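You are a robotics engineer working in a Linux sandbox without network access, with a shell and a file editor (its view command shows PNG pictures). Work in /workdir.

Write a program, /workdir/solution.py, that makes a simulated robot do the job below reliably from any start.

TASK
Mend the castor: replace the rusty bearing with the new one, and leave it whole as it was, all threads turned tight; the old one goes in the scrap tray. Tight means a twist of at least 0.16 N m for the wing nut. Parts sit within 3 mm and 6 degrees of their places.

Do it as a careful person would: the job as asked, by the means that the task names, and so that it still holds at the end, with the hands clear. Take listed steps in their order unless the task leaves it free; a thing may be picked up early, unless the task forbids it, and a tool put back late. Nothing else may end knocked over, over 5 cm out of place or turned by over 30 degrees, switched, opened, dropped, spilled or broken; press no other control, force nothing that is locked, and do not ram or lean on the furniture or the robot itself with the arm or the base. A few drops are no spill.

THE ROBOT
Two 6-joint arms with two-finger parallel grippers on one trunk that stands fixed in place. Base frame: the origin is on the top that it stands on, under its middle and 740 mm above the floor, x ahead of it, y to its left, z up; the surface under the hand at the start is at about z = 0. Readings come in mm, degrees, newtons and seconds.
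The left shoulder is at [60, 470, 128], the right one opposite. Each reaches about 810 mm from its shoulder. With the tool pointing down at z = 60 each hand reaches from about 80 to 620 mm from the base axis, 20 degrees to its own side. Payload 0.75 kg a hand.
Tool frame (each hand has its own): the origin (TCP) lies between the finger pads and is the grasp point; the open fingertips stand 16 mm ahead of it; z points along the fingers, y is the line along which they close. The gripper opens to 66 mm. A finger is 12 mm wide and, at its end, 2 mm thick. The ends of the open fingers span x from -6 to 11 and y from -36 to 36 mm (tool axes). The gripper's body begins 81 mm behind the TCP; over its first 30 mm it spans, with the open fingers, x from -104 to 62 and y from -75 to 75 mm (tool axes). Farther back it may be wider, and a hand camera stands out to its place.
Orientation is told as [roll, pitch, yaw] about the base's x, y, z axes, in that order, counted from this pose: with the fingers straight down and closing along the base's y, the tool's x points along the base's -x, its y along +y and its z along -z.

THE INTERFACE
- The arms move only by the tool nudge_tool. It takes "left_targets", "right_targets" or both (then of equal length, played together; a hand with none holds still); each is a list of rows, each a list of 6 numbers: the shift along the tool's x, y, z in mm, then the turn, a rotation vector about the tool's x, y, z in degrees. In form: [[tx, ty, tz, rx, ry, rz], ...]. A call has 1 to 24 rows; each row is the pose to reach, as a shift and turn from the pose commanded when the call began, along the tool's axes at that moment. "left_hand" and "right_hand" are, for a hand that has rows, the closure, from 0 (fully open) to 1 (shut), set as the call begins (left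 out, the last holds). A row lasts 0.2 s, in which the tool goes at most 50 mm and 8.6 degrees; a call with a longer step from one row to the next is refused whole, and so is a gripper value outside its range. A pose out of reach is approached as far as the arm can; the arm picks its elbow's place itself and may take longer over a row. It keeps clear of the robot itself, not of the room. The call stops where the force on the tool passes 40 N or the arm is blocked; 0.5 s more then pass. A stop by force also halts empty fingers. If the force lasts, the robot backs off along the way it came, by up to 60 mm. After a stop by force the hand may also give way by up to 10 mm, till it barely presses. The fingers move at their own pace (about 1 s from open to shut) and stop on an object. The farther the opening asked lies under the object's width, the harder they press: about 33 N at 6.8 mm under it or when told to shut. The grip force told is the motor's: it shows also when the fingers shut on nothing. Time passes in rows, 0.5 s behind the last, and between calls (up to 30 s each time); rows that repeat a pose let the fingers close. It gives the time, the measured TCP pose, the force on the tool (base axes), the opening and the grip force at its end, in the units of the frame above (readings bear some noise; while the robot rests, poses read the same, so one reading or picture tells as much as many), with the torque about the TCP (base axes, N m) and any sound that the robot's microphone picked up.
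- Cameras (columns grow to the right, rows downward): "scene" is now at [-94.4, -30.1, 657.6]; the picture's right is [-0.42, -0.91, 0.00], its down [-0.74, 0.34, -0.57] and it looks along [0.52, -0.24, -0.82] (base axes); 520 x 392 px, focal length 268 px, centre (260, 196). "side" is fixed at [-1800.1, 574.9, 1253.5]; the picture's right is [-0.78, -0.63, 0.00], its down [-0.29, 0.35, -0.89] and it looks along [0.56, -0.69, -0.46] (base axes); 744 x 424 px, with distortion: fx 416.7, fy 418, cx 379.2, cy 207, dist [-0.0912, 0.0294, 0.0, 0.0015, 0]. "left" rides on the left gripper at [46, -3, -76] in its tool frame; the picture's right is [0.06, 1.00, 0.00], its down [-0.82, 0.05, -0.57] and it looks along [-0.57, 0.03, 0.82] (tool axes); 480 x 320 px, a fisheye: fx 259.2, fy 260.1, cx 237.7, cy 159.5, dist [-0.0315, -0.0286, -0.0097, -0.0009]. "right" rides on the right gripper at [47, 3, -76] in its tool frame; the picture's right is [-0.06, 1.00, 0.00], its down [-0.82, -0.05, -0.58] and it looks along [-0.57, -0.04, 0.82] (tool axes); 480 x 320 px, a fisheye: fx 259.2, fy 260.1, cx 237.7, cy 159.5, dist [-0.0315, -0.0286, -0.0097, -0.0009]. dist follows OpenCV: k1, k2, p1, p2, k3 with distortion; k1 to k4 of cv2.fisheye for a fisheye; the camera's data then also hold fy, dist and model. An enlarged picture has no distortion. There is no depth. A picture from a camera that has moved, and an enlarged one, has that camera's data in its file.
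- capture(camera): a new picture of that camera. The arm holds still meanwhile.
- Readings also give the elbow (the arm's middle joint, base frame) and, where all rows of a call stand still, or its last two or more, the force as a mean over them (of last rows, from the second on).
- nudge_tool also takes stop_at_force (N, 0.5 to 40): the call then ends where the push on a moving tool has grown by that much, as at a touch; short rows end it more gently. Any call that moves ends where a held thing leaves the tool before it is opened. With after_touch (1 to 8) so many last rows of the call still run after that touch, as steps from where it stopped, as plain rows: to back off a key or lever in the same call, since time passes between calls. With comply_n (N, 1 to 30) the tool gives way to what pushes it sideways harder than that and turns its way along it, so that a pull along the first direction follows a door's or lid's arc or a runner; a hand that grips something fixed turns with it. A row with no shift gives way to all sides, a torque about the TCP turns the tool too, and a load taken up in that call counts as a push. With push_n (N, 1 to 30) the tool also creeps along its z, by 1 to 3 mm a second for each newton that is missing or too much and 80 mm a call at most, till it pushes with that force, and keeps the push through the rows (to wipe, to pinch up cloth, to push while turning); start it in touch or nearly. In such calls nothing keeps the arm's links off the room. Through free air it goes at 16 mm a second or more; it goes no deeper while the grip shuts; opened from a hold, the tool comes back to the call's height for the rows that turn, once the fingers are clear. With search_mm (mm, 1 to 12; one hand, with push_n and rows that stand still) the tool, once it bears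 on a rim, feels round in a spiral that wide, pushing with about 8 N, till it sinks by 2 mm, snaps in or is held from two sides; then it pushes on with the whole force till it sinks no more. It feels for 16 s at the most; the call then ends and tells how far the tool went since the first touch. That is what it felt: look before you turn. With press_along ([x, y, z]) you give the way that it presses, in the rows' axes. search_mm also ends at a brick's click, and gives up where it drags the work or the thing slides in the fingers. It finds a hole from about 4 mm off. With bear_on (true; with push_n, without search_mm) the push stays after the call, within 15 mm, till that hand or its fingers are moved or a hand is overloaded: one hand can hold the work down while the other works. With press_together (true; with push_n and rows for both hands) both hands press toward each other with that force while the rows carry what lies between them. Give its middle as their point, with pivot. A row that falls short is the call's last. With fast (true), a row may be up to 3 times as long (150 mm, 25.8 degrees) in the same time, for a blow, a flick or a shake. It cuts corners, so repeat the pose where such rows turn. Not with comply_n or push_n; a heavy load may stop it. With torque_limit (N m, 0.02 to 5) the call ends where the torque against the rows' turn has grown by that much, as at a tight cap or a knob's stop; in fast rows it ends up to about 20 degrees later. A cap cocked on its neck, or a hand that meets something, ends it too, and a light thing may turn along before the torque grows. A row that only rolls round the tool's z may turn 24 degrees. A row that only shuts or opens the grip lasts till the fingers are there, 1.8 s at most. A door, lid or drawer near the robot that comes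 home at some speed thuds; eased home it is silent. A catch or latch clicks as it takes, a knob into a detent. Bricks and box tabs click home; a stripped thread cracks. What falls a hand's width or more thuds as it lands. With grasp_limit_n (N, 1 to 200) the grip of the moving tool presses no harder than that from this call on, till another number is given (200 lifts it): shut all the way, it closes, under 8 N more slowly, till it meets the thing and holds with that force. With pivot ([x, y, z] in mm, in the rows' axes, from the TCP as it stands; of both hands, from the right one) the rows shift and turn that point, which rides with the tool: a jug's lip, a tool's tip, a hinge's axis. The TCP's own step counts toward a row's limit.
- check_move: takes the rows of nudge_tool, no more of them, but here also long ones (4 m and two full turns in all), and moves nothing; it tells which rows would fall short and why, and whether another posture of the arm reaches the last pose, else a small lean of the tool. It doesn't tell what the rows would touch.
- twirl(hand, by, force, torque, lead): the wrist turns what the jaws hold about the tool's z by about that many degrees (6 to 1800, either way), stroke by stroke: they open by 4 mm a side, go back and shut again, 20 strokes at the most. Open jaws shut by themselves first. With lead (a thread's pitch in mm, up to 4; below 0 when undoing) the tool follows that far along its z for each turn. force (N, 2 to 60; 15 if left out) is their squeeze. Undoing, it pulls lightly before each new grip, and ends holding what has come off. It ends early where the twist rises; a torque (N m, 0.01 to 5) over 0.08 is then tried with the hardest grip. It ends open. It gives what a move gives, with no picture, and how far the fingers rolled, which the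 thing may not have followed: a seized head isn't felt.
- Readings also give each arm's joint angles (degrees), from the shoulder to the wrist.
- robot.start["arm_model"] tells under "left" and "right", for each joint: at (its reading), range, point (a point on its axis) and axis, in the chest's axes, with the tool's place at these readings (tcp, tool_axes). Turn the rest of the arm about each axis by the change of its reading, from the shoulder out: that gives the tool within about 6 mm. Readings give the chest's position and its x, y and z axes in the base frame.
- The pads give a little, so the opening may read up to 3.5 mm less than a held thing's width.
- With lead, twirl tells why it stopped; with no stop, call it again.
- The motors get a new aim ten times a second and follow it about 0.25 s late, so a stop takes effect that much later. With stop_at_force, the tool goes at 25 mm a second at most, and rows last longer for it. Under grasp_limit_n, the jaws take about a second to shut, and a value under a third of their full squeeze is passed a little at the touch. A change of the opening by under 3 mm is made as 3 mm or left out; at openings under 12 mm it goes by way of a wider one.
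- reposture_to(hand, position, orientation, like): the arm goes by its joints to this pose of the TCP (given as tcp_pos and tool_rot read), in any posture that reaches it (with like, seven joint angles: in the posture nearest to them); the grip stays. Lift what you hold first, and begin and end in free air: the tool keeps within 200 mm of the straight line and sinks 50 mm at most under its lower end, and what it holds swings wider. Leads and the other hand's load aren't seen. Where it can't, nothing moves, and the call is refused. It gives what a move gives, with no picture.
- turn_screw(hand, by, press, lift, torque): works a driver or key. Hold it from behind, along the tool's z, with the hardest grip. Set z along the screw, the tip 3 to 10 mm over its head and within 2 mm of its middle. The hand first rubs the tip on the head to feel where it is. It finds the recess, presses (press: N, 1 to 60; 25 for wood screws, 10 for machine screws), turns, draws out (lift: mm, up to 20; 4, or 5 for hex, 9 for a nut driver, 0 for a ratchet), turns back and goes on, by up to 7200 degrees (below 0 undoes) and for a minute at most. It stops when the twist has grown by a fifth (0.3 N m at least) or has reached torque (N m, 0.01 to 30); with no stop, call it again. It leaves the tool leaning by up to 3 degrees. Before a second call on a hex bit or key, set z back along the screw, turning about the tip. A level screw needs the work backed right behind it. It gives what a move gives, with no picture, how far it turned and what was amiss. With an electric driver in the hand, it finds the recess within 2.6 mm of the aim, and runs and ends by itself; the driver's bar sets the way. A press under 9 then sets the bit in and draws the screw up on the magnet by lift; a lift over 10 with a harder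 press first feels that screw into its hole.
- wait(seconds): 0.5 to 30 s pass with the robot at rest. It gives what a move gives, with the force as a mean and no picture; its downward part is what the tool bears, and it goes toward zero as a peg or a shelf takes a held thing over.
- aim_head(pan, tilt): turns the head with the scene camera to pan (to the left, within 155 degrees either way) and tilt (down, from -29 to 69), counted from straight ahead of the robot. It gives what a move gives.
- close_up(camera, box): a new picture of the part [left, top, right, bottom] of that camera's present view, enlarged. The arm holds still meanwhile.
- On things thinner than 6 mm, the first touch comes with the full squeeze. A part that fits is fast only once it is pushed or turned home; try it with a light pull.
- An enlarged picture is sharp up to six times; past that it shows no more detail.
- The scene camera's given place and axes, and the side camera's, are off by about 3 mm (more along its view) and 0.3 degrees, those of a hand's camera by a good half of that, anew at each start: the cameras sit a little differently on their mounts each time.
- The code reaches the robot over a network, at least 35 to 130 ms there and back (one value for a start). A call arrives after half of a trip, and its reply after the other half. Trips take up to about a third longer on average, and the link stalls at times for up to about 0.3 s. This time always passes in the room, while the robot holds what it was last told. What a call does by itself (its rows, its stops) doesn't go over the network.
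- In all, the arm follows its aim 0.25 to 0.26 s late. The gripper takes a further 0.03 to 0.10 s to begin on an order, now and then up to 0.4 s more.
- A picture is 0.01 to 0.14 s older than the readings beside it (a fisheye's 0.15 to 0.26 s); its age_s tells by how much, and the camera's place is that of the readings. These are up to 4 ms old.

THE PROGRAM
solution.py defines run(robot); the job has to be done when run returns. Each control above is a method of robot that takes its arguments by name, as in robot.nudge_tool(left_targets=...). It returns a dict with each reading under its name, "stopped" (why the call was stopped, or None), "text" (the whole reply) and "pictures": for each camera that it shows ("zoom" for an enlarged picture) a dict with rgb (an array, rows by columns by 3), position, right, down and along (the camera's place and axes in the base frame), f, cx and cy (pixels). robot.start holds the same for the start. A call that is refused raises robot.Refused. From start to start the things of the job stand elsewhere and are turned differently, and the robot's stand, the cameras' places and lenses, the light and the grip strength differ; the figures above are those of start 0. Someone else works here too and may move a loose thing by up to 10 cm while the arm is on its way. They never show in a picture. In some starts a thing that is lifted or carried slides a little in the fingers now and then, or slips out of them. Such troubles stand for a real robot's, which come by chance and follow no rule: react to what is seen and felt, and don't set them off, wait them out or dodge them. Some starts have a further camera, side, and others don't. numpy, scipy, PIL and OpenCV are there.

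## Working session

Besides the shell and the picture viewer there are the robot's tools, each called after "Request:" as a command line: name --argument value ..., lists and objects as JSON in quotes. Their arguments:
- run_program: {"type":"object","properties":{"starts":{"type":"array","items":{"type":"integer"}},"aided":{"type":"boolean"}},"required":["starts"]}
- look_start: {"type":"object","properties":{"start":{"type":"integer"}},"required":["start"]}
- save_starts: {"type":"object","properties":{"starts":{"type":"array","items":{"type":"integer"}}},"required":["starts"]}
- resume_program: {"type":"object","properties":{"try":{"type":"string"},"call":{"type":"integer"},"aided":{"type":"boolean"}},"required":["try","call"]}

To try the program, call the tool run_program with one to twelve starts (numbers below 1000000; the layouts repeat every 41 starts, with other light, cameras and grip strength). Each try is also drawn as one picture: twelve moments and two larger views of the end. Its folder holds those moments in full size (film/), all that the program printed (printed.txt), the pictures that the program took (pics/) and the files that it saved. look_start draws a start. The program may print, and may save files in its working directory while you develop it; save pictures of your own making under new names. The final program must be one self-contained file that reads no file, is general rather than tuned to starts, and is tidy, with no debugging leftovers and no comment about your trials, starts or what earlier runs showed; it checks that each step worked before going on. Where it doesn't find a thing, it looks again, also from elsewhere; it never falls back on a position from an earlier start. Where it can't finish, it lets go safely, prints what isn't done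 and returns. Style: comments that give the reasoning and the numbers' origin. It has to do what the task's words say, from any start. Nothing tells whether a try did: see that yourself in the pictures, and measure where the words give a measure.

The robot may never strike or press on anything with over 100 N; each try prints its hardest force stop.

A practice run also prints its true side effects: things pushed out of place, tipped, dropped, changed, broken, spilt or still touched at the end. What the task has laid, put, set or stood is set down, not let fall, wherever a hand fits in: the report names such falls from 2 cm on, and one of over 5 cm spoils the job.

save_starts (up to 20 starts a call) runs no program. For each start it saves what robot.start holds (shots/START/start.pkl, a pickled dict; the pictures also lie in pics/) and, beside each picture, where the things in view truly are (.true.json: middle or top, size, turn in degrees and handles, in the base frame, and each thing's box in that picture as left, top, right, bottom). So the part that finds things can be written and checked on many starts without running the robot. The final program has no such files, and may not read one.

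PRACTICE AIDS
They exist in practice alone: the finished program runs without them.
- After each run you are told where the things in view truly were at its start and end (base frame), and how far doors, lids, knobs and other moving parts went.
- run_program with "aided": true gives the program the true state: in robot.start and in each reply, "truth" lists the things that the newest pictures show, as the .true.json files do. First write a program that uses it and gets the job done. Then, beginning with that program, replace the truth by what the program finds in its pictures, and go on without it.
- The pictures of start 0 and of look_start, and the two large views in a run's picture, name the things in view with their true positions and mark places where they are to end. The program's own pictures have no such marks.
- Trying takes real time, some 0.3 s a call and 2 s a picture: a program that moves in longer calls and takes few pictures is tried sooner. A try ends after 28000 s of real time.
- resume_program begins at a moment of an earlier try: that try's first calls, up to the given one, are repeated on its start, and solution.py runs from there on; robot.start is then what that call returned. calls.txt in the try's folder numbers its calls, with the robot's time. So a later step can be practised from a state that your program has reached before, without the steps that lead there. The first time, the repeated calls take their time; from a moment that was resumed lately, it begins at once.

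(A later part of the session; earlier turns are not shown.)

```bash
cd /workdir; ls src dev; wc -l src/*; cat src/a*.py src/b*.py
```

```text
dev:
arm.py
base.py
col.py
dv.py
e1.py
e10.py
e11.py
e12.py
e13.py
e14.py
e15.py
e2.py
e3.py
e4.py
e5.py
e6.py
e7.py
e8.py
e9.py
ed.py
ex.py
full.py
hooks.py
kin.py
m.sh
mk.sh
mod.py
n.sh
off.py
refine.py
s.sh
show.py
src_bak1
src_bak2
src_bak3
src_bak4
src_bak5
src_bak6
src_bak7
src_bak8
src_bak9
src_exp
tip.py
tip2.py
v1.py
v2.py
v3.py
v4.py
v5.py
v6.py
variant.txt
vis.py
x1.py
x2.py
x3.py
x_drag.py
x_drop.py
x_flip.py
x_hunt.py
x_mast.py
x_nut.py
x_one.py
x_piv.py
x_seek.py
x_tmp.py
x_twist.py

src:
a_core.py
b_parts.py
c_arm.py
d_room.py
e_find.py
f_job.py
   384 src/a_core.py
   111 src/b_parts.py
   331 src/c_arm.py
   180 src/d_room.py
   300 src/e_find.py
   837 src/f_job.py
  2143 total
"""Mends the castor: takes it apart down to the rusty bearing, scraps that, and builds it up anew.

The head's camera tells where things lie. The arms' readings are millimetres and degrees off, so
each grip and each threading is guided by the hand's own camera: the parts' outlines are fitted
to the picture's edges, and the readings are corrected by the result. Units: mm, degrees, N.
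"""
import contextlib
import itertools

import cv2
import numpy as np
from scipy import ndimage
from scipy.spatial.transform import Rotation

UP = np.array([0.0, 0.0, 1.0])
FLAT = np.array([1.0, 1.0, 0.0])
LEVEL = np.eye(3)
DOWN = np.diag([-1.0, 1.0, -1.0])  # the tool's axes at roll = pitch = yaw = 0
norm = np.linalg.norm


class Mishap(Exception):
    """A step went otherwise than planned: look again, and try anew."""


class Impasse(Exception):
    """The job can't be finished."""


def unit(v):
    return np.asarray(v, float) / np.maximum(norm(v, axis=-1, keepdims=True), 1e-12)


def rot(x=0.0, y=0.0, z=0.0):
    """The matrix of a rotation vector in degrees."""
    return Rotation.from_rotvec([x, y, z], degrees=True).as_matrix()


def rotvec(R):
    return Rotation.from_matrix(R).as_rotvec(degrees=True)


def bearing_of(v):
    """The compass angle of a vector about the vertical, in degrees."""
    return np.degrees(np.arctan2(v[1], v[0]))


def toward(angle):
    return rot(z=angle)[:, 0]


def circle(radius, count=12):
    return radius * np.array([toward(360 * i / count) for i in range(count)])


def wrap(angle, period=360.0):
    return (angle + period / 2) % period - period / 2


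def tilt_of(axis):
    return np.degrees(np.arccos(np.clip(axis[2], -1, 1)))


def tipped(axes):
    return tilt_of(axes[:, 2]) > 7


def righting(axis):
    """The shortest rotation that makes a unit vector vertical."""
    return rot(*unit(np.cross(axis, UP)) * tilt_of(axis))


def levelled(axes, up=UP):
    """These axes, turned so that `up`, a direction told in them, is vertical."""
    return righting(axes @ up) @ axes


def tool_axes(heading, lean, spin=0.0):
    """Fingers down, their tips leaning toward `heading`; with no spin they close square to it."""
    return rot(z=heading) @ rot(y=-lean) @ DOWN @ rot(z=spin)


# ---------------------------------------------------------------------------------------------
# Pictures, and shapes fitted to their edges
# ---------------------------------------------------------------------------------------------

class View:
    """A picture with its camera, pinhole or fisheye."""

    def __init__(self, picture, camera, mat_hue):
        self.rgb, self.camera, self.mat_hue = np.asarray(picture["rgb"]), camera, mat_hue
        self.size = np.array(self.rgb.shape[1::-1])
        self.p = np.array(picture["position"], float)
        u, _, vt = np.linalg.svd(np.array([picture[k] for k in ("right", "down", "along")]).T)
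        self.R = u @ vt
        self.f = np.array([picture["f"], picture.get("fy", picture["f"])], float)
        self.c = np.array([picture["cx"], picture["cy"]]) - 0.5  # array indices are pixel centres
        self.dist = picture["dist"] if picture.get("model") == "fisheye" else None
        self.blockers = []  # shapes in the way, with their poses in the camera's frame
        self.gradients = {}

    def stretch(self, angle):
        return 1 + sum(k * angle ** (2 * i + 2) for i, k in enumerate(self.dist))

    def project(self, points):
        q = (np.asarray(points, float) - self.p) @ self.R
        if self.dist is None:
            return q[..., :2] / np.maximum(q[..., 2:], 1e-3) * self.f + self.c
        # The fisheye's polynomial holds to 1.2 rad, which lies beyond the picture's corners.
        angle = np.minimum(np.arctan2(norm(q[..., :2], axis=-1, keepdims=True), q[..., 2:]), 1.2)
        return unit(q[..., :2]) * angle * self.stretch(angle) * self.f + self.c

    def ray(self, pixels):
        m = (np.asarray(pixels, float) - self.c) / self.f
        radius = norm(m, axis=-1, keepdims=True)
        angle = np.arctan(radius)
        if self.dist is not None:
            for _ in range(12):
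                angle = np.minimum(radius / self.stretch(angle), 1.2)
        return np.concatenate([unit(m) * np.sin(angle), np.cos(angle)], -1) @ self.R.T

    def on_plane(self, pixels, z):
        ray = self.ray(pixels)
        return self.p + ray * (z - self.p[2]) / np.minimum(ray[..., 2:], -1e-3)

    def block(self, shape, p, R):
        self.blockers.append((shape, self.R.T @ (p - self.p), self.R.T @ R))

    def shows(self, points):
        pixels, sight = self.project(points), (points - self.p) @ self.R
        seen = ((pixels > 3) & (pixels < self.size - 4)).all(-1)
        if self.dist is not None:
            seen &= norm((pixels - self.c) / self.f, axis=-1) < 0.96  # the fisheye's corners are black
        for shape, p, R in self.blockers:
            # Only the stretch of each line of sight that passes the shape needs to be followed.
            near = unit(sight[seen]) * np.minimum(norm(sight[seen], axis=1, keepdims=True), norm(p) + 35)
            seen[seen] = ~shape.hides((near - p) @ R, -R.T @ p)
        return seen

    def colour(self, points):
        """Red and blue against green, in logarithms and counted from the mat's, and log brightness.

        The first two are a hue that stays the same in shadow and under any colour cast.
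        """
        image = np.log(cv2.GaussianBlur(self.rgb.astype(np.float32), (0, 0), 1.0) + 6)
        red, green, blue = np.moveaxis(sample(image, np.atleast_3d(self.project(points).T).T), -1, 0)
        colour = np.stack([red - green, blue - green, (red + green + blue) / 3], -1)
        return colour.reshape(np.shape(points)) - [*self.mat_hue, 0]

    def edge_strength(self, pixels, normals, offsets, blur):
        """For each edge point, how much of an edge along it there is at each offset across it."""
        if blur not in self.gradients:
            # The root evens out the contrast between dark and bright parts.
            image = np.sqrt(self.rgb.astype(np.float32) / 255 + 0.02)
            image = cv2.GaussianBlur(image, (0, 0), blur)
            self.gradients[blur] = [cv2.Sobel(image, -1, dx, 1 - dx, ksize=1) * blur / 2
                                    for dx in (1, 0)]
        nx, ny = normals[:, None, :1], normals[:, None, 1:]
        across = pixels[:, None] + normals[:, None] * np.asarray(offsets)[:, None]
        along = np.concatenate([ny, -nx], -1) * 1.5 * blur
        gx, gy = (sum(sample(g, across + k * along) for k in (-1, 0, 1)) / 3
                  for g in self.gradients[blur])
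        return np.maximum(norm(gx * nx + gy * ny, axis=2) - 1.5 * norm(gx * ny - gy * nx, axis=2), 0)


def sample(image, pixels):
    pixels = np.asarray(pixels, np.float32)
    return cv2.remap(image, pixels[..., 0], pixels[..., 1], cv2.INTER_LINEAR)


class Turned:
    """A solid of revolution about z; its outline runs anticlockwise in (radius, height)."""
    CELL = 0.2  # mm, of the raster that tells inside from outside
    STEP = 1.6  # mm between edge points

    def __init__(self, outline):
        self.outline = np.array(outline, float)
        self.floor = self.outline[:, 1].min() - 1
        corners = (self.outline - [0, self.floor]) / self.CELL
        corners[corners[:, 0] == 0, 0] = -10
        raster = np.zeros(corners.max(0)[::-1].astype(int) + 5, np.uint8)
        cv2.fillPoly(raster, [np.round(corners * 16).astype(np.int32)], 1, shift=4)
        # Shrunk by a cell, so that a solid doesn't hide its own visible edges.
        self.raster = cv2.erode(raster, np.ones((3, 3), np.uint8)).astype(bool)

    def section(self, radius, height):
        rows, columns = self.raster.shape
        return self.raster[np.clip(np.round((height - self.floor) / self.CELL), 0, rows - 1).astype(int),
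                           np.minimum(np.round(radius / self.CELL), columns - 1).astype(int)]

    def holds(self, points):
        return self.section(np.hypot(points[..., 0], points[..., 1]), points[..., 2])

    def corners(self):
        return np.vstack([circle(r) + z * UP for r, z in self.outline])

    def edges(self, eye):
        """Points, tangents and weights of the contours and sharp rims that face the eye."""
        sides = np.roll(self.outline, -1, 0) - self.outline
        normals = unit(sides[:, ::-1] * [1, -1])
        eye_radius, eye_angle = max(np.hypot(*eye[:2]), 1e-6), np.arctan2(eye[1], eye[0])
        for i, (r, z) in enumerate(self.outline):
            if r > 0:
                t = np.linspace(0, 2 * np.pi, int(2 * np.pi * r / self.STEP), endpoint=False)
                before, after = (n[0] * (eye_radius * np.cos(t) - r) + n[1] * (eye[2] - z) > 0
                                 for n in (normals[i - 1], normals[i]))
                contour = (before != after) & (sides[i - 1] @ normals[i] > 0)
                keep = contour | (before & after & (normals[i - 1] @ normals[i] < 0.8))
                t = t[keep] + eye_angle
                # A rim between two visible faces is fainter and less sure than a contour.
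                yield (np.c_[r * np.cos(t), r * np.sin(t), np.full(len(t), z)],
                       np.c_[-np.sin(t), np.cos(t), 0 * t], np.where(contour[keep], 1, 0.5))
            count = int(norm(sides[i]) / self.STEP + 0.5)
            if normals[i, 0] > 1e-3 and count:
                cosine = (r - normals[i, 1] * (eye[2] - z) / normals[i, 0]) / eye_radius
                line = self.outline[i] + np.outer((np.arange(count) + 0.5) / count, sides[i])
                for sign in (1, -1) if abs(cosine) < 1 else ():
                    plane = np.array([toward(np.degrees(eye_angle + sign * np.arccos(cosine))), UP])
                    yield line @ plane, np.tile(unit(sides[i]) @ plane, (count, 1)), np.ones(count)


class Wings(Turned):
    """Two flat wings along x with that outline and thickness."""

    def __init__(self, outline, thickness):
        super().__init__(outline)
        self.half = thickness / 2

    def holds(self, points):
        return self.section(abs(points[..., 0]), points[..., 2]) & (abs(points[..., 1]) < self.half - 0.2)

    def corners(self):
        return np.array([(x * r, y * self.half, z) for r, z in self.outline for x in (-1, 1) for y in (-1, 1)])

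    def edges(self, _eye):
        for start, side in zip(self.outline, np.diff(self.outline, axis=0)):
            count = int(norm(side) / self.STEP + 1)
            line = start + np.outer((np.arange(count) + 0.5) / count, side)
            for plane in (np.array([[1.0, 0, 0], UP]), np.array([[-1.0, 0, 0], UP])):
                for y in (-self.half, self.half):
                    yield (line @ plane + [0, y, 0], np.tile(unit(side) @ plane, (count, 1)),
                           np.full(count, 0.7))


class Box:
    """A block between two corners, perhaps with another one as a hollow in it."""

    def __init__(self, low, high, hollow=None):
        self.low, self.high, self.hollow = np.array(low, float), np.array(high, float), hollow

    def holds(self, points, skin=0.3):
        inside = ((points > self.low + skin) & (points < self.high - skin)).all(-1)
        return inside & ~self.hollow.holds(points, -skin) if self.hollow else inside

    def edges(self, eye):
        """The level edges, short of the corners, which may be rounded."""
        for axis, across in ((0, 1), (1, 0)):
            along = np.arange(self.low[axis] + 7, self.high[axis] - 7, 4.0)
            for side, level in itertools.product((self.low, self.high), repeat=2):
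                points = np.outer(along, LEVEL[axis]) + side[across] * LEVEL[across] + level[2] * UP
                yield points, np.tile(LEVEL[axis], (len(along), 1)), np.ones(len(along))
        if self.hollow:
            yield from self.hollow.edges(eye)


class Shape:
    """Solids, each with its offset from the shape's origin."""
    STRIDES = np.r_[np.arange(0.5, 10, 0.5), np.arange(10, 120, 1.2)]  # mm along a line of sight

    def __init__(self, solids=(), placed=()):
        self.solids = [(solid, np.zeros(3)) for solid in solids] + list(placed)

    def hides(self, points, eye):
        sight = points[:, None] + unit(eye - points)[:, None] * self.STRIDES[:, None]
        return np.any([solid.holds(sight - at).any(1) for solid, at in self.solids], 0)

    def edges(self, eye):
        pieces = [(points + at, tangents, weights) for solid, at in self.solids
                  for points, tangents, weights in solid.edges(eye - at)]
        points, tangents, weights = map(np.concatenate, zip(*pieces))
        seen = ~self.hides(points, eye)
        return points[seen], tangents[seen], weights[seen]


class Fit:
    """The pose (p, R) at which a shape's edges lie best on a picture's, near a first guess.

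    `play` (mm) and `turn` (degrees, about `pivot`) tell how unsure that guess is along the
    base's axes. `quality` is the share of the visible edges that the picture bears out.
    """
    # A shape in its true pose has some 0.7 to 0.9, since steel mirrors the mat and so loses
    # edges; chance gives up to about 0.45.
    GOOD, FAIR = 0.65, 0.52

    def __init__(self, view, shape, p, R, play, turn, pivot=(0, 0, 0)):
        self.view, self.shape, self.pivot = view, shape, np.array(pivot, float)
        self.p, self.R, self.moved, self.quality = np.array(p, float), R, np.zeros(6), 0.0
        self.prior = np.r_[np.broadcast_to(play, 3), np.broadcast_to(turn, 3)] + 1e-4
        spread, random = np.diag(self.prior), np.random.default_rng(0)
        for blur in (2.0, 1.4):
            if not self.linearise():
                return
            self.search(spread, blur, random)
            # What is left to find afterwards: half the first guess's spread, or some 3 pixels.
            known = np.diag(4 / self.prior ** 2) + self.J.T @ self.J / len(self.J) / 9
            spread = np.linalg.cholesky(np.linalg.inv(known))
        for reach in (4.0, 3.0, 2.5, 2.5):
            if not self.linearise():
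                return
            self.refine(reach)

    def linearise(self):
        """Project the edges; J tells how far each moves across itself per mm and degree."""
        view = self.view
        points, tangents, weights = self.shape.edges(self.R.T @ (view.p - self.p))
        points, tangents = points @ self.R.T + self.p, tangents @ self.R.T
        seen = view.shows(points)
        points, tangents, self.weights = points[seen], tangents[seen], weights[seen]
        self.pixels = view.project(points)
        self.normals = unit(view.project(points + 0.05 * tangents) - self.pixels)[:, ::-1] * [-1, 1]
        shift = np.stack([((view.project(points + 0.05 * axis) - self.pixels) * self.normals).sum(1)
                          for axis in np.eye(3)], 1) / 0.05
        self.J = np.c_[shift, np.radians(np.cross(points - self.p - self.R @ self.pivot, shift))]
        return len(points) >= 20

    def step(self, change):
        pivot = self.p + self.R @ self.pivot
        self.R = rot(*change[3:]) @ self.R
        self.p = pivot + change[:3] - self.R @ self.pivot
        self.moved += change

    def search(self, spread, blur, random):
        """Try random poses in ever smaller clouds round the best ones."""
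        reach = int(np.clip(3 * norm(self.J @ spread, axis=1).max() + 4, 6, 90))
        strength = self.view.edge_strength(self.pixels, self.normals,
                                           np.arange(-reach, reach + 0.1, 0.5), blur)
        strength /= strength + 0.015  # about the picture's grain: any clear edge counts alike
        strength -= 0.7 * ndimage.uniform_filter1d(strength, 41, axis=1, mode="nearest")  # clutter
        strength *= self.weights[:, None] / self.weights.sum()
        best = np.zeros((1, 6))
        for scale, count in ((1, 5000), (0.4, 2500), (0.2, 1500), (0.08, 1000)):
            cloud = random.normal(size=(count, 6)) @ spread.T * scale
            tried = np.vstack([best, best[random.integers(len(best), size=count)] + cloud])
            cells = np.clip(np.round((tried @ self.J.T + reach) * 2), 0, 4 * reach).astype(int)
            score = strength[np.arange(len(strength)), cells].sum(1)
            score -= 0.004 * (((self.moved + tried) / self.prior) ** 2).sum(1)
            best = tried[np.argsort(-score)[:max(3, int(60 * scale))]]
        self.step(best[0])

    def refine(self, reach):
        """Pull each point to the nearest clear edge within `reach` pixels, by robust least squares."""
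        offsets = np.arange(-reach - 0.5, reach + 0.6, 0.5)
        strength = self.view.edge_strength(self.pixels, self.normals, offsets, 1.0)
        middle = strength[:, 1:-1]
        appeal = middle / (middle + 0.02) * np.exp(-0.85 * (offsets[1:-1] / reach) ** 2)
        appeal *= (middle >= strength[:, :-2]) & (middle > strength[:, 2:])
        peak = appeal.argmax(1) + 1
        a, b, c = (strength[np.arange(len(peak)), peak + k] for k in (-1, 0, 1))
        clear = np.clip(b / 0.012 - 0.25, 0, 1) * (appeal.max(1) > 0)
        miss = np.where(clear > 0, offsets[peak] + 0.25 * (a - c) / np.minimum(a - 2 * b + c, -1e-9), 0)
        change = np.zeros(6)
        for _ in range(5):
            # Neighbouring points err alike, so all together count as 60 at most.
            w = self.weights * clear * min(1, 60 / len(miss)) / (1 + ((miss - self.J @ change) / 0.9) ** 2) ** 2
            change = np.linalg.solve(self.J.T @ (self.J * w[:, None]) + np.diag(self.prior ** -2),
                                     self.J.T @ (w * miss) - self.moved / self.prior ** 2)
        self.step(change)
        self.borne_out = (clear > 0.3) & (abs(miss - self.J @ change) < 1.5)
        self.quality = self.weights @ self.borne_out / self.weights.sum()


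def find_pose(view, shape, p, R, play, turn, pivot=(0, 0, 0)):
    """A Fit; where the first guess proves too far off, one from a wider search or from guesses round it."""
    best = Fit(view, shape, p, R, play, turn, pivot)
    tries = [(p, wider, Fit.GOOD) for wider in (2, 4)]
    tries += [(p + view.R @ aside * play, 1.5, Fit.FAIR + 0.04) for aside in np.vstack([circle(3, 6), circle(6, 12)])]
    for start, wider, enough in tries:
        if best.quality < enough:
            rough = Fit(view, shape, start, R, np.multiply(play, wider), np.multiply(turn, wider ** 0.7), pivot)
            fine = Fit(view, shape, rough.p, rough.R, play, turn, pivot)
            best = fine if fine.quality > best.quality + 0.05 else best
    return best


# ---------------------------------------------------------------------------------------------
# The hand, the castor and its parts. Sizes are the gripper's data, or read off the pictures.
# ---------------------------------------------------------------------------------------------

TIP = np.array([3.7, 0.0, 15.0])  # the middle between the fingertips, in the tool frame
OPEN = 66.0


class Fingers:
    """The two V-shaped fingers at some opening, in the tool frame."""

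    def __init__(self, gap):
        self.half = gap / 2

    @staticmethod
    def section(back):
        """So far behind the tips: half the width, and the inner and outer face beyond the gap."""
        return 5.5 + 0.38 * back, 0.1 * back - 0.7, 2 + 0.42 * back

    def holds(self, points):
        back, out = TIP[2] + 0.5 - points[..., 2], abs(points[..., 1]) - self.half
        width, inner, outer = self.section(back)
        return (back > 0) & (back < 70) & (abs(points[..., 0] - TIP[0]) < width) & (out > inner) & (out < outer)

    def edges(self, _eye):
        """The three edges of each tip that the hand's camera sees against the background."""
        lines = ((-1.2, -0.2, [9.9, 0, 0]), (-1.2, -0.2, [-11.3, 3.1, -30]), (8.7, 1.3, [3.4, 8.5, -18]))
        points, tangents = zip(*((([x, self.half + y, TIP[2]] + np.multiply(way, t)) * side, unit(way) * side)
                                 for x, y, way in lines for t in np.linspace(0.08, 0.92, 12)
                                 for side in ([1, 1, 1], [1, -1, 1])))
        return np.array(points), np.array(tangents), np.ones(len(points))

    def hull(self):
        return np.array([[TIP[0] + x * width, side * (self.half + y), TIP[2] - back, 0]
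                         for back in (0, 4, 9, 16, 25, 36, 50, 65, 80)
                         for width, *faces in [self.section(back)]
                         for x, y, side in itertools.product((-1, 0, 1), faces, (-1, 1))])


# Balls (x, y, z, radius) that outline the gripper: its rail, the bracket, the camera, the motor.
BODY = np.array([*itertools.product((-30, 0, 30), np.linspace(-75, 75, 9), (-81, -111), [0]),
                 *itertools.product((-104, -80, -55), (-25, 0, 25), (-100, -145), [0]),
                 (50, 0, -80, 18), (50, 0, -110, 18), (0, 0, -150, 40), (0, 0, -200, 40)])

# Hues as View.colour gives them. Dark plastic has the hue of steel, at a third of its brightness.
HUES = {"mat": (0, 0), "blue": (0, 0.45), "orange": (0.85, -0.55), "red": (1.3, 0), "gold": (0.42, -0.6),
        "rust": (0.72, -0.12), "grey": (0.2, 0.12)}


def hue_is(colour, name):
    """Whether that is the nearest of the known hues."""
    nearest = norm(colour[..., None, :2] - np.array(list(HUES.values())), axis=-1).argmin(-1)
    return nearest == list(HUES).index(name)


def ring(outer, height, bore=7.1, mouth=7.5):
    return Turned([(bore, 0), (outer, 0), (outer, height), (mouth, height)])


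class Part:
    """A loose part; heights count from its foot.

    seat: the foot's height on the castor; width: between the fingers; hold: the height of the
    fingertips on it, above any wider part below; squeeze: the grip, gentle on rubber and plastic;
    rests: the tilts about its x at which it can lie still, and look otherwise than upright.
    """

    def __init__(self, name, solids, hue, seat, width, hold, squeeze=200, rests=(90,)):
        self.name, self.solids, self.shape, self.hue = name, solids, Shape(solids), hue
        self.seat, self.width, self.hold, self.squeeze, self.rests = seat, width, hold, squeeze, rests
        outlines = np.vstack([solid.outline for solid in solids])
        self.radius, self.height = outlines.max(0)
        self.middle = UP * self.height / 2
        body = solids[0].outline
        self.waist = UP * body[body[:, 0] == body[:, 0].max(), 1].mean()
        self.corners = np.vstack([solid.corners() for solid in solids])
        self.winged = len(solids) > 1

    def span(self, axes, closing):
        """The gap of fingers that close along that line. A ring that has tipped over is gripped where it is widest."""
        if abs(closing @ axes[:, 2]) > 0.7:
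            return self.solids[0].outline[:, 1].max()
        return 2 * self.radius if tipped(axes) and not self.winged else self.width


OLD = Part("rusty bearing", [ring(26, 9)], "rust", seat=128, width=52, hold=2.5)
NEW = Part("new bearing", [ring(26, 9)], "gold", seat=128, width=52, hold=2.5)
RACE = Part("top race", [ring(28, 7.8)], "grey", seat=137, width=56, hold=1.5)
COVER = Part("dust cover", [Turned([(7, 0), (29, 0), (29, 6.9), (27.5, 8), (14, 12), (7.5, 11.8)])],
             "grey", seat=145, width=58, hold=2.0, squeeze=32, rests=(90, 180))
SLEEVE = Part("steel sleeve", [ring(11, 30)], "grey", seat=157, width=22, hold=14.0)
BUMPER = Part("red bumper", [Turned([(12.5, 0), (25.5, 0), (27.3, 0.5), (28.5, 1.8), (29, 3.5), (29, 18.5),
                                     (28.5, 20.2), (27.3, 21.5), (25.5, 22), (16, 22), (12.2, 19.8)])],
              "red", seat=157, width=58, hold=8.0, squeeze=15)
WASHER = Part("thick washer", [ring(18, 6, mouth=7.1)], "grey", seat=187, width=35, hold=0.0)
NUT = Part("wing nut", [Turned([(6.5, 0), (11.7, 0), (10, 14.5), (6.5, 14.5)]),
                        Wings([(11, 3), (20.5, 7.3), (22, 9), (25.3, 21.3), (23.3, 24), (17, 24), (10, 14.5)], 4.6)],
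           "grey", seat=193.8, width=23.4, hold=6.0, squeeze=20, rests=(90, 132, 180))
KEPT = [RACE, COVER, SLEEVE, BUMPER, WASHER, NUT]  # in the order of the leaflet, from the bearing up

STEM_TOP = 212.3
THREAD_END = 204.2  # the nut's foot, where it leaves the thread
PITCH = 1.75  # M12
STEM = Turned([(0, 120), (24.5, 120), (24.3, 128), (5.95, 128), (5.95, 209.6), (4.9, STEM_TOP), (0, STEM_TOP)])
# The castor's frame has its origin on the table under the stem, and its x toward the wheel.
PLATE = Box((-54, -53, 0), (114, 53, 9))
FRAME = [Box((0, -34, 0), (68, 34, 35)), Box((-16, -17, 0), (84, 17, 110)),  # chocks, wheel
         Box((-26, -26, 0), (26, 26, 121)), Box((20, -31, 0), (52, 31, 100))]  # the fork's head, its legs
TRAY = Box((-55, -65, 0), (55, 65, 28), Box((-52, -62, 4), (52, 62, 28)))
```

```bash
cd /workdir; cat src/c*.py src/d*.py
```

```text
# ---------------------------------------------------------------------------------------------
# The arms
# ---------------------------------------------------------------------------------------------

class Link:
    """Calls the robot and remembers the newest value of every reading."""

    def __init__(self, robot):
        self.robot, self.state, self.mat_hues = robot, dict(robot.start), {}

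    def __call__(self, control, **arguments):
        try:
            reply = getattr(self.robot, control)(**arguments)
        except self.robot.Refused as refusal:
            raise Mishap(f"{control} was refused: {refusal}") from None
        self.state.update(reply)
        return reply

    def picture(self, camera, box=None):
        if box is None:
            picture = self("capture", camera=camera)["pictures"][camera]
        else:
            picture = self("close_up", camera=camera, box=[float(b) for b in box])["pictures"]["zoom"]
        return View(picture, camera, self.mat_hues.get(camera, np.zeros(2)))

    def learn_hue(self, view, points):
        """Most of these points are on the mat: that gives its hue as this camera sees it."""
        view.mat_hue = view.mat_hue + np.median(view.colour(points[view.shows(points)]), 0)[:2]
        self.mat_hues[view.camera] = view.mat_hue


class Chain:
    """An arm's kinematics, from the model that the robot gives of itself."""
    JOINTS = [0, 1, 3, 4, 5, 6]  # the third of the seven readings belongs to no joint

    def __init__(self, model, chest, chest_axes):
        frame = np.array(chest_axes, float).T
        self.rest = np.array(model["at"], float)[self.JOINTS]
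        self.range = np.array(model["range"], float)[self.JOINTS]
        self.points = np.array(model["point"], float)[self.JOINTS] @ frame.T + chest
        self.axes = unit(np.array(model["axis"], float)[self.JOINTS] @ frame.T)
        self.p = frame @ model["tcp"] + chest
        u, _, vt = np.linalg.svd(frame @ np.array(model["tool_axes"]).T)
        self.R = u @ vt
        self.shoulder, elbow, wrist = self.points[[1, 2, 4]]
        self.length, self.hand = norm(elbow - self.shoulder) + norm(wrist - elbow), norm(self.p - wrist)

    def links(self, q):
        """The TCP's place and axes, and a point on each joint with its axis."""
        R, t, points, axes = LEVEL, np.zeros(3), [], []
        turns = Rotation.from_rotvec(self.axes * (q - self.rest)[:, None], degrees=True).as_matrix()
        for turn, point, axis in zip(turns, self.points, self.axes):
            points.append(R @ point + t)
            axes.append(R @ axis)
            R, t = R @ turn, t + R @ (point - turn @ point)
        return R @ self.p + t, R @ self.R, np.array(points), np.array(axes)

    def forward(self, q):
        """The TCP's place and axes, and their change per degree of each joint."""
        p, R, points, axes = self.links(q)
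        return p, R, np.vstack([np.radians(np.cross(axes, p - points)).T, axes.T])

    def inverse(self, p, R, q=None):
        if q is None:
            q = self.rest.copy()
            if R[2, 0] < -0.65:
                q[4] = -30  # to lean by over 40 degrees, the wrist bends the other way
            q[0] += self.axes[0, 2] * wrap(bearing_of(p - self.hand * R[:, 2] - self.shoulder))
            q[5] += rotvec(R @ self.forward(q)[1].T) @ self.forward(q)[2][3:, 5]
        for _ in range(30):
            at, axes, J = self.forward(q)
            step = np.linalg.solve(J.T @ J + 1e-4 * np.eye(6), J.T @ np.r_[p - at, rotvec(R @ axes.T)])
            q = q + step * min(1, 15 / max(abs(step).max(), 1e-9))
            if abs(step).max() < 0.01:
                break
        return q

    def slack(self, p, R):
        """How much farther the wrist could be from the shoulder, in mm."""
        return self.length - norm(p - self.hand * R[:, 2] - self.shoulder)


class Arm:
    """Moves one arm. Its poses are true ones: the readings, corrected by what its camera saw."""
    PLAY = np.array([0.25, 0.58, 0.30, 0.2, 0.08, 0.2])  # degrees that friction keeps each joint behind
    NEAR = (115, 0, 365, 250)  # the part of the hand's picture that holds the fingertips and the work

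    def __init__(self, link, side):
        self.link, self.side, state = link, side, link.state
        self.chain = Chain(state["arm_model"][side], np.array(state["chest position"]), state["chest axes"])
        self.lag = np.zeros(6)  # how far each joint is behind its command
        self.trail = []  # the joint angles at the stops of its last journey
        self.shift, self.skew = np.zeros(3), LEVEL  # from the pose as read to the true one
        self.errors = []  # poses, each with the shift and skew that were seen there
        self.mount = None  # from the camera's given place to its true one, in the tool frame
        self.part, self.grasp = None, None  # what is held, and its pose in the tool frame
        self.least_gap = 0.0  # any narrower, and the fingers have lost it
        self.grip_lean = 0.0  # see load_lean: what that was when the part was gripped
        self.askew = False  # whether the part had tipped over by then, or has pivoted since

    def reading(self, name):
        return np.array(self.link.state[f"{self.side}_{name}"], float)

    def read_pose(self):
        turn = Rotation.from_euler("xyz", self.reading("tool_rot"), degrees=True)
        return self.reading("tcp_pos"), turn.as_matrix() @ DOWN

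    def pose(self):
        p, R = self.read_pose()
        return p + self.shift, self.skew @ R

    def tip(self):
        p, R = self.pose()
        return p + R @ TIP

    def gap(self):
        return float(self.reading("finger_gap"))

    def load(self):
        """The pose of the part that is held."""
        p, R = self.pose()
        return p + R @ self.grasp[0], R @ self.grasp[1]

    def set_load(self, place, axes):
        p, R = self.pose()
        self.grasp = R.T @ (place - p), R.T @ axes

    def load_lean(self):
        """The lean of the hand at which the held part is upright."""
        return bearing_of(-self.grasp[1][[2, 0], 2])

    def load_side(self):
        """For a part that is held by its ends: 1 if its top points along the tool's y, else -1. For others 0."""
        return round(self.grasp[1][1, 2] / 1.4)

    def pose_for_load(self, place, heading):
        """The tool's pose that has the held part upright with its foot at this place."""
        R = tool_axes(heading, 0)
        R = righting(R @ self.grasp[1][:, 2]) @ R
        return place - R @ self.grasp[0], R

    def joints(self):
        """The joint angles, which are read to 0.1 degree, refined by the finer reading of the pose."""
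        q = self.reading("joint angles")[Chain.JOINTS]
        (p, R), (at, axes, J) = self.read_pose(), self.chain.forward(q)
        sure = 1 / np.repeat([0.15, 0.06], 3)
        A, miss = J * sure[:, None], sure * np.r_[p - at, rotvec(R @ axes.T)]
        return q + np.clip(np.linalg.solve(A.T @ A + np.eye(6) / 0.04 ** 2, A.T @ miss), -0.1, 0.1)

    def slack(self, p, R):
        return self.chain.slack(p - self.shift, self.skew.T @ R)

    def joints_for(self, p, R, slack=10):
        """The joint angles for a pose, or None if it leaves less slack: so many mm, or half as many degrees."""
        if self.slack(p, R) < slack:
            return None
        q = self.chain.inverse(p - self.shift, self.skew.T @ R)
        # Rolled by more than 117 degrees, the gripper's bracket would come against the forearm.
        spare = min(*(q - self.chain.range[:, 0]), *(self.chain.range[:, 1] - q), 117 - abs(q[5]))
        return q if spare > slack / 2 and norm(self.chain.forward(q)[0] + self.shift - p) < 1 else None

    def heading(self, p):
        """The way that the arm points when it reaches for p."""
        return bearing_of(p - self.chain.shoulder)

    def nudge(self, rows, gap=None, **options):
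        if gap is not None:
            options[f"{self.side}_hand"] = float(np.clip(1 - gap / OPEN, 0, 1))
        stopped = self.link("nudge_tool", **{f"{self.side}_targets": rows}, **options)["stopped"]
        if self.part and (self.gap() < self.least_gap or "left the tool" in (stopped or "")):
            name, self.part, self.lag = self.part.name, None, np.zeros(6)
            raise Mishap(f"the {name} has left the fingers")
        if stopped:
            self.lag = np.zeros(6)
            if not {"torque_limit", "search_mm", "stop_at_force"} & options.keys():
                raise Mishap(stopped)
        return stopped

    def drive(self, path, rest=0, **options):
        """Play a list of joint angles, one a row, each led by the play of its joints."""
        path, rows = [self.joints()] + list(path), []
        p0, R0, _ = self.chain.forward(path[0] + self.lag)
        for i in range(1, len(path)):
            trend = path[min(i + 2, len(path) - 1)] - path[max(min(i - 1, len(path) - 4), 0)]
            self.lag += (np.sign(trend) * self.PLAY - self.lag) * np.clip((abs(trend) - 0.03) / 0.05, 0, 1)
            p, R, _ = self.chain.forward(path[i] + self.lag)
            rows.append(np.r_[R0.T @ (p - p0), rotvec(R0.T @ R)].tolist())
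        if norm(rows[0][:3]) > 45 or norm(rows[0][3:]) > 7.5:  # the arm has fallen behind by nearly a row's limit
            rows.insert(0, [value / 2 for value in rows[0]])
        self.nudge(rows + rows[-1:] * rest, **options)
        self.lag = np.clip(path[-1] + self.lag - self.joints(), -self.PLAY, self.PLAY)

    @staticmethod
    def easing(distance, angle, speed):
        """Row by row, the share of a move that starts and ends softly (250 mm/s^2, 30 degrees/s)."""
        seconds = max(1.5 * distance / speed, 1.5 * angle / 30, np.sqrt(6 * distance / 250))
        count = max(int(np.ceil(seconds / 0.2)), 1)
        t = np.arange(1, count + 1) / count
        return t * t * (3 - 2 * t)

    def play(self, path, rest=0, **options):
        """Like drive, in as many calls as it takes."""
        for start in range(0, len(path), 21):
            self.drive(path[start:start + 21], rest * (start + 21 >= len(path)), **options)

    def swing(self, goal, **options):
        """Go to these joint angles, each joint at a steady share of its way."""
        q = self.joints()
        poses = [self.chain.forward(q + (goal - q) * t) for t in np.linspace(0, 1, 7)]
        distance = 6 * max(norm(a[0] - b[0]) for a, b in zip(poses, poses[1:]))
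        angle = 6 * max(norm(rotvec(a[1].T @ b[1])) for a, b in zip(poses, poses[1:]))
        self.play([q + (goal - q) * t for t in self.easing(distance, angle, 190)], **options)

    def line(self, p, R=None, speed=80, **options):
        """Go in a straight line."""
        (p0, R0), path = self.pose(), [self.joints()]
        at, axes, _ = self.chain.forward(path[0])
        turn = rotvec((R0 if R is None else R) @ R0.T)
        for t in self.easing(norm(p - p0), norm(turn), speed):
            step = at + (p - p0) * t, rot(*turn * t) @ axes
            if self.chain.slack(*step) < min(1, self.chain.slack(at, axes)):
                raise Mishap("a straight move would lead out of reach")
            path.append(self.chain.inverse(*step, path[-1]))
        self.play(path[1:], **options)

    def trim(self, p, R, **options):
        """Make up a small miss, if possible without the shoulder's joints, which move in jerks."""
        q, (p0, R0) = self.joints(), self.pose()
        J, miss = self.chain.forward(q)[2], np.r_[p - p0, rotvec(R @ R0.T)]
        sure = 1 / np.array([0.3, 0.3, 0.5, 0.8, 0.8, 0.8])  # mm and degrees that matter alike
        choices = []
        for free, price in (([2, 3, 4, 5], 0), ([0, 2, 3, 4, 5], 1), ([1, 2, 3, 4, 5], 5), (range(6), 6)):
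            A, step = J[:, free] * sure[:, None], np.zeros(6)
            step[list(free)] = np.linalg.solve(A.T @ A + np.eye(len(free)), A.T @ (sure * miss))
            choices.append((norm(sure * (J @ step - miss)) ** 2 + price, step))
        step = min(choices, key=lambda choice: choice[0])[1]
        self.drive([q + step * t for t in (0.3, 0.7, 1)], **options)

    def reach(self, p, R, within=1.0, tries=4, **options):
        """Go to a pose and make up for what the soft joints fall short."""
        for _ in range(tries):
            p0, R0 = self.pose()
            angle = norm(rotvec(R @ R0.T))
            if norm((p - p0) / within) < 1 and angle < 2:
                break
            (self.trim if norm(p - p0) < 10 and angle < 3 else self.line)(p, R, **options)

    def roll(self, angle, rise=0.0, pace=22.5, **options):
        """Turn about the tool's z, clockwise from above, by `pace` degrees a row."""
        count = max(int(np.ceil(abs(angle) / pace)), 1)
        return self.nudge([[0, 0, -rise * i / count, 0, 0, angle * i / count] for i in range(1, count + 1)],
                          **options)

    def press(self, force, rows=8, way=-UP, **options):
        """Creep along `way` till the hand presses with this force, or back till it does no more."""
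        self.nudge([[0.0] * 6] * rows, push_n=force, press_along=(way @ self.read_pose()[1]).tolist(), **options)

    def relax(self):
        """Sink to a touch. That stop unbends the arm, which would else spring aside when the fingers open."""
        self.nudge([[*(-8 * UP @ self.read_pose()[1]), 0, 0, 0]], stop_at_force=1)

    def open(self, gap=OPEN):
        self.part = None
        self.nudge([[0.0] * 6], gap)

    def take(self, part, place, axes):
        """Shut the fingers on a part in that pose; their gap tells whether they have got it."""
        self.nudge([[0.0] * 6], 0, grasp_limit_n=part.squeeze)
        # The fingers part toward their roots; their pads give by up to 3.5 mm, and rubber a little more.
        # The nut is held more lightly: there, so narrow a gap means that the hub is half squeezed out.
        parting = max(Fingers.section((self.tip() - place - axes @ part.waist) @ self.pose()[1][:, 2])[1], 0)
        span, give = part.span(axes, self.pose()[1][:, 1]), 3.3 if part.winged else 4.5
        if not -give < self.gap() + 2 * parting - span < 2.5 + 2 * parting:
            raise Mishap(f"the fingers are {self.gap():.0f} mm apart on the {part.name}")
        self.set_load(place, axes)
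        self.least_gap = span - 9
        self.part, self.askew, self.grip_lean = part, tipped(axes), self.load_lean()

    def look(self, box=NEAR):
        """A picture from the hand, with the camera's true place and the fingers marked as in the way."""
        view = self.link.picture(self.side, box)
        p, R = self.read_pose()
        view.p = p + self.shift + self.skew @ (view.p - p + R @ self.mount)
        view.R = self.skew @ view.R
        view.block(Shape([Fingers(self.gap())]), *self.pose())
        if self.part:
            self.check_load(view)
        return view

    def check_load(self, view):
        """See how the held part really sits, since it may slide in the fingers, or pivot between them."""
        part, (place, axes) = self.part, self.load()
        pinch = (part.hold + 3) * UP
        fit = find_pose(view, part.shape, place, axes, 2, 3, pinch)
        for angle in (15, -15, 30, -30, 45, -45, 60, -60):
            if fit.quality < Fit.GOOD:
                turned = rot(*angle * self.pose()[1][:, 1]) @ axes
                rough = Fit(view, part.shape, place + (axes - turned) @ pinch, turned, 3, 6, pinch)
                fine = Fit(view, part.shape, rough.p, rough.R, 2, 3, pinch)
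                fit = fine if fine.quality > max(fit.quality, Fit.FAIR) + 0.08 else fit
        view.load_seen = fit.quality > Fit.FAIR
        if view.load_seen:
            self.set_load(fit.p, fit.R)
            self.askew |= abs(self.load_lean() - self.grip_lean) > 18
        view.block(part.shape, *self.load())

    def calibrate(self):
        """Find how the camera really sits on the hand, from where it sees the fingertips."""
        view, (p, R) = self.link.picture(self.side, self.NEAR), self.read_pose()
        fit = Fit(view, Fingers(self.gap()), p, R, 2.5, 0)
        if fit.quality > 0.8:
            self.mount = R.T @ (p - fit.p)
            # The upper third of the picture lies between the fingertips and the foot of the arm.
            pixels = np.array(list(itertools.product(*np.linspace((9, 9), view.size * [0.98, 0.35], 30).T)))
            self.link.learn_hue(view, view.p + 300 * view.ray(pixels))

    def correct(self, view, fit, place, up=UP, keep=True):
        """What was fitted is known to be at `place`, its `up` vertical: blame the difference on the readings."""
        (p, R), back = self.pose(), righting(fit.R @ up)
        self.shift, self.skew = self.shift + place + back @ (p - fit.p) - p, back @ self.skew
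        view.p, view.R = place + back @ (view.p - fit.p), back @ view.R
        if keep:
            self.errors = [error for error in self.errors if norm(error[0] - p) > 25] + [(p, R, self.shift, self.skew)]

    def recall(self, p, R):
        """Expect the readings to err at this pose as they did at the most similar one."""
        if self.errors:
            self.shift, self.skew = min(self.errors, key=lambda error: norm(error[0] - p)
                                        + norm(rotvec(error[1].T @ R)))[2:]


# ---------------------------------------------------------------------------------------------
# What is known of the table
# ---------------------------------------------------------------------------------------------

class Column:
    """An obstacle that stands on the table: a rectangle grown by a radius, up to some height."""

    def __init__(self, p, top, radius=0.0, half=(0, 0), R=LEVEL):
        self.p, self.top, self.radius, self.half, self.R = p * FLAT, top, radius, np.array(half), R

    @classmethod
    def of(cls, box, p, R):
        return cls(p + R @ (box.low + box.high) / 2, box.high[2], 0, (box.high - box.low)[:2] / 2, R)

    def distance(self, points):
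        out = abs((points - self.p) @ self.R[:, :2]) - self.half
        beside = norm(np.maximum(out, 0), axis=-1) + np.minimum(out.max(-1), 0) - self.radius
        above = points[..., 2] - self.top
        return np.hypot(np.maximum(beside, 0), np.maximum(above, 0)) + np.minimum(np.maximum(beside, above), 0)

    def rim(self, margin):
        corners = np.array(list(itertools.product((-1, 1), repeat=2))) * self.half @ self.R[:, :2].T
        return (self.p + corners[:, None] + circle(self.radius + margin)).reshape(-1, 3)


class Chart:
    """A picture redrawn as a plan of the level z, between two corners."""
    GROUND = 4.0  # about the middle of the flat parts

    def __init__(self, view, low, high, z=GROUND, cell=2.5):
        self.view, self.low, self.z, self.cell = view, np.array(low[:2], float), z, cell
        x, y = np.meshgrid(np.arange(low[0], high[0], cell), np.arange(low[1], high[1], cell))
        self.points = np.dstack([x, y, np.full(x.shape, z)])
        self.seen, self.colour = view.shows(self.points), view.colour(self.points)
        # The mat's hue varies by 0.04, and steel, which is the most like it, is 0.2 away.
        self.mat = self.seen & (norm(self.colour[..., :2], axis=-1) < 0.11)

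    def within(self, radius, place):
        return norm((self.points - place) * FLAT, axis=2) < radius

    def covered_by(self, columns, margin=5):
        """The cells on which these columns appear from the camera."""
        mask, eye = np.zeros(self.seen.shape, np.uint8), self.view.p
        for column in columns:
            rim, top = column.rim(margin), min(column.top + margin, eye[2] - 10)
            outline = np.vstack([rim, eye + (rim - eye) * (eye[2] - self.z) / (eye[2] - top)])
            cells = np.round((outline[:, :2] - self.low) / self.cell).astype(np.int32)
            cv2.fillConvexPoly(mask, cv2.convexHull(cells), 1)
        return mask > 0

    def patches(self, mask, least):
        """The connected pieces of a mask that cover so many mm^2, the largest first."""
        labels = ndimage.label(ndimage.binary_opening(mask & self.seen))[0]
        areas = np.bincount(labels.ravel())[1:] * self.cell ** 2
        return [labels == i + 1 for i in np.argsort(-areas) if areas[i] >= least]

    def rectangle(self, patch):
        """The middle of the smallest rectangle round a patch, and the direction of its long side."""
        middle, sides, angle = cv2.minAreaRect(self.points[patch][:, :2].astype(np.float32))
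        return np.r_[middle, 0], angle + 90 * (sides[1] > sides[0])

    def distances(self, mask):
        """A function that tells how far points are from the mask, seen from above."""
        table = ndimage.distance_transform_edt(~mask) * self.cell
        return lambda points: ndimage.map_coordinates(
            table, ((points[:, :2] - self.low) / self.cell).T[::-1], order=1, mode="nearest")

    def spots(self, part, ignored):
        """Places where something of this part's size and hue lies on a plain ground, the best first."""
        known = self.seen & ~ignored
        like = ~self.mat & hue_is(self.colour, part.hue)
        if part.hue == "grey":
            # Steel that mirrors the mat is still darker or brighter than the mat round it.
            brightness = self.colour[..., 2]
            like |= self.mat & (abs(brightness - ndimage.median_filter(brightness, int(45 / self.cell))) > 0.12)
        like &= known
        size = min(part.radius, 22) / self.cell
        inner, outer = (cv2.getStructuringElement(cv2.MORPH_ELLIPSE, (2 * int(r) + 1,) * 2).astype(np.float32)
                        for r in (size + 1, part.radius / self.cell + 16 / self.cell))
        near, around = (cv2.filter2D(like.astype(np.float32), -1, disc / disc.sum()) for disc in (inner, outer))
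        score = ndimage.gaussian_filter(near - around, 4 / self.cell)
        peaks = (score == ndimage.maximum_filter(score, int(30 / self.cell))) & (score > 0.1)
        return self.points[peaks][np.argsort(-score[peaks])]


class Room:
    """Where things are, and how near a hand comes to them."""
    LOW, HIGH = (-20, -500), (620, 500)  # the part of the table that the hands reach
    TALL = 275  # large things that aren't ours may be as high as the leaflet
    # The head's mast: its foot with the 10 mm that the robot keeps off it, its neck, and the pole, which leans back.
    MAST = [Column(0 * UP, 55, 63), Column(0 * UP, 112, 38), Column(-60 * LEVEL[0], 600, 22, (50, 0))]

    def __init__(self):
        self.castor, self.axes = None, None  # the castor's frame
        self.tray = None  # its pose
        self.stack = {part: part.seat * UP for part in [OLD] + KEPT}  # their feet, from the castor's origin
        self.wings = 0.0  # the direction of the nut's wings, while it is on the stem
        self.lying = {}  # parts and their poses
        self.to_bulk, self.to_clutter = None, None  # distances to large strange things, and to all but bare mat
        self.to_scenery = None  # to whatever lay about before the work began, and so can't be a lost part

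    def stem_shape(self, without=None):
        """The stem with the rings on it. The nut isn't round, and is dealt with by itself."""
        return Shape([STEM], [(solid, at) for part, at in self.stack.items() if part not in (NUT, without)
                              for solid in part.solids])

    def castor_shape(self):
        """The stem and the plate, which tells how the castor is turned."""
        return Shape([PLATE], self.stem_shape().solids)

    def castor_columns(self):
        return ([Column.of(box, self.castor, self.axes) for box in FRAME]
                + [Column(self.castor, 128, 25), Column(self.castor, STEM_TOP, 8)]
                + [Column(self.castor, at[2] + part.height, part.radius + 1) for part, at in self.stack.items()])

    def grounds(self):
        """The outlines of the plate and the tray, on which a part could come to lie."""
        return [Column.of(PLATE, self.castor, self.axes)] + ([Column.of(TRAY, *self.tray)] if self.tray else [])

    def tray_walls(self):
        (p, R), (x, y, top) = self.tray, TRAY.high
        return [Column(p + R @ [a * (x - 2), b * (y - 2), 0], top, 2, (abs(b) * x, abs(a) * y), R)
                for a, b in ((1, 0), (-1, 0), (0, 1), (0, -1))]

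    def columns(self, without=None, plate=True):
        return (self.castor_columns() + [Column.of(PLATE, self.castor, self.axes)] * plate
                + (self.tray_walls() if self.tray else [])
                + [self.column_of(part) for part in self.lying if part is not without])

    def column_of(self, part):
        p, R = self.lying[part]
        middle, hull = p + R @ part.middle, p + part.corners @ R.T
        return Column(middle, hull[:, 2].max(), norm((hull - middle) * FLAT, axis=1).max())

    def spare(self, places, part):
        """How far these places are from anything that would stop the part sliding there from where it lies."""
        floor, places = self.floor(self.column_of(part).p), np.atleast_2d(places) * FLAT
        higher = [column for column in self.columns(without=part) + self.MAST if column.top > floor + 1]
        return np.min([self.to_bulk(places)] + [column.distance(places) for column in higher], 0)

    def taken(self, place):
        """Whether a known part lies there; the race and the cover could pass for each other."""
        return any(norm((p + R @ part.middle - place) * FLAT) < 0.8 * part.radius
                   for part, (p, R) in self.lying.items())

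    def in_tray(self, place):
        return bool(self.tray) and TRAY.hollow.holds((place * FLAT - self.tray[0]) @ self.tray[1] + 9 * UP)

    def floor(self, place):
        if self.in_tray(place):
            return TRAY.hollow.low[2]
        return PLATE.high[2] * PLATE.holds((place * FLAT - self.castor) @ self.axes + UP)

    def resting(self, part, place, axes):
        """Where a part's foot is, when it lies in this attitude with its middle over a place."""
        p = (place - axes @ part.middle) * FLAT
        corners = p + part.corners @ axes.T
        lowest = corners[:, 2].min()
        return p + (self.floor(corners[corners[:, 2] < lowest + 1].mean(0)) - lowest) * UP

    def clearance(self, p, R, gap, columns, load=()):
        """The least room round a hand in this pose, less a margin that grows away from its fingertips."""
        balls = np.vstack([BODY, Fingers(gap).hull(), np.c_[np.reshape(load, (-1, 3)), np.zeros(len(load))]])
        points = p + balls[:, :3] @ R.T
        room = np.min([column.distance(points) for column in columns + self.MAST], 0)
        room = np.minimum(room, np.hypot(self.to_bulk(points), np.maximum(points[:, 2] - self.TALL, 0)))
        room[:len(BODY)] = np.minimum(room, points[:, 2])[:len(BODY)]
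        # The hand's attitude is sure to some 3 degrees: a twentieth of the lever. To be inside a wall,
        # however thin, counts for more than to eat into that margin.
        return (np.minimum(room, 3 * room) - balls[:, 3] - 0.05 * norm(balls[:, :3] - TIP, axis=1)).min()

    def arm_clearance(self, arm, q, gap, columns):
        """The same for these joint angles, with the forearm and whatever the hand holds."""
        p, R, joints, _ = arm.chain.links(q)
        load = arm.grasp[0] + arm.part.corners @ arm.grasp[1].T if arm.part else ()
        forearm = np.linspace(joints[2], joints[4], 10)
        return min(self.clearance(p + arm.shift, arm.skew @ R, gap, columns, load),
                   min(column.distance(forearm).min() for column in columns) - 45)
```

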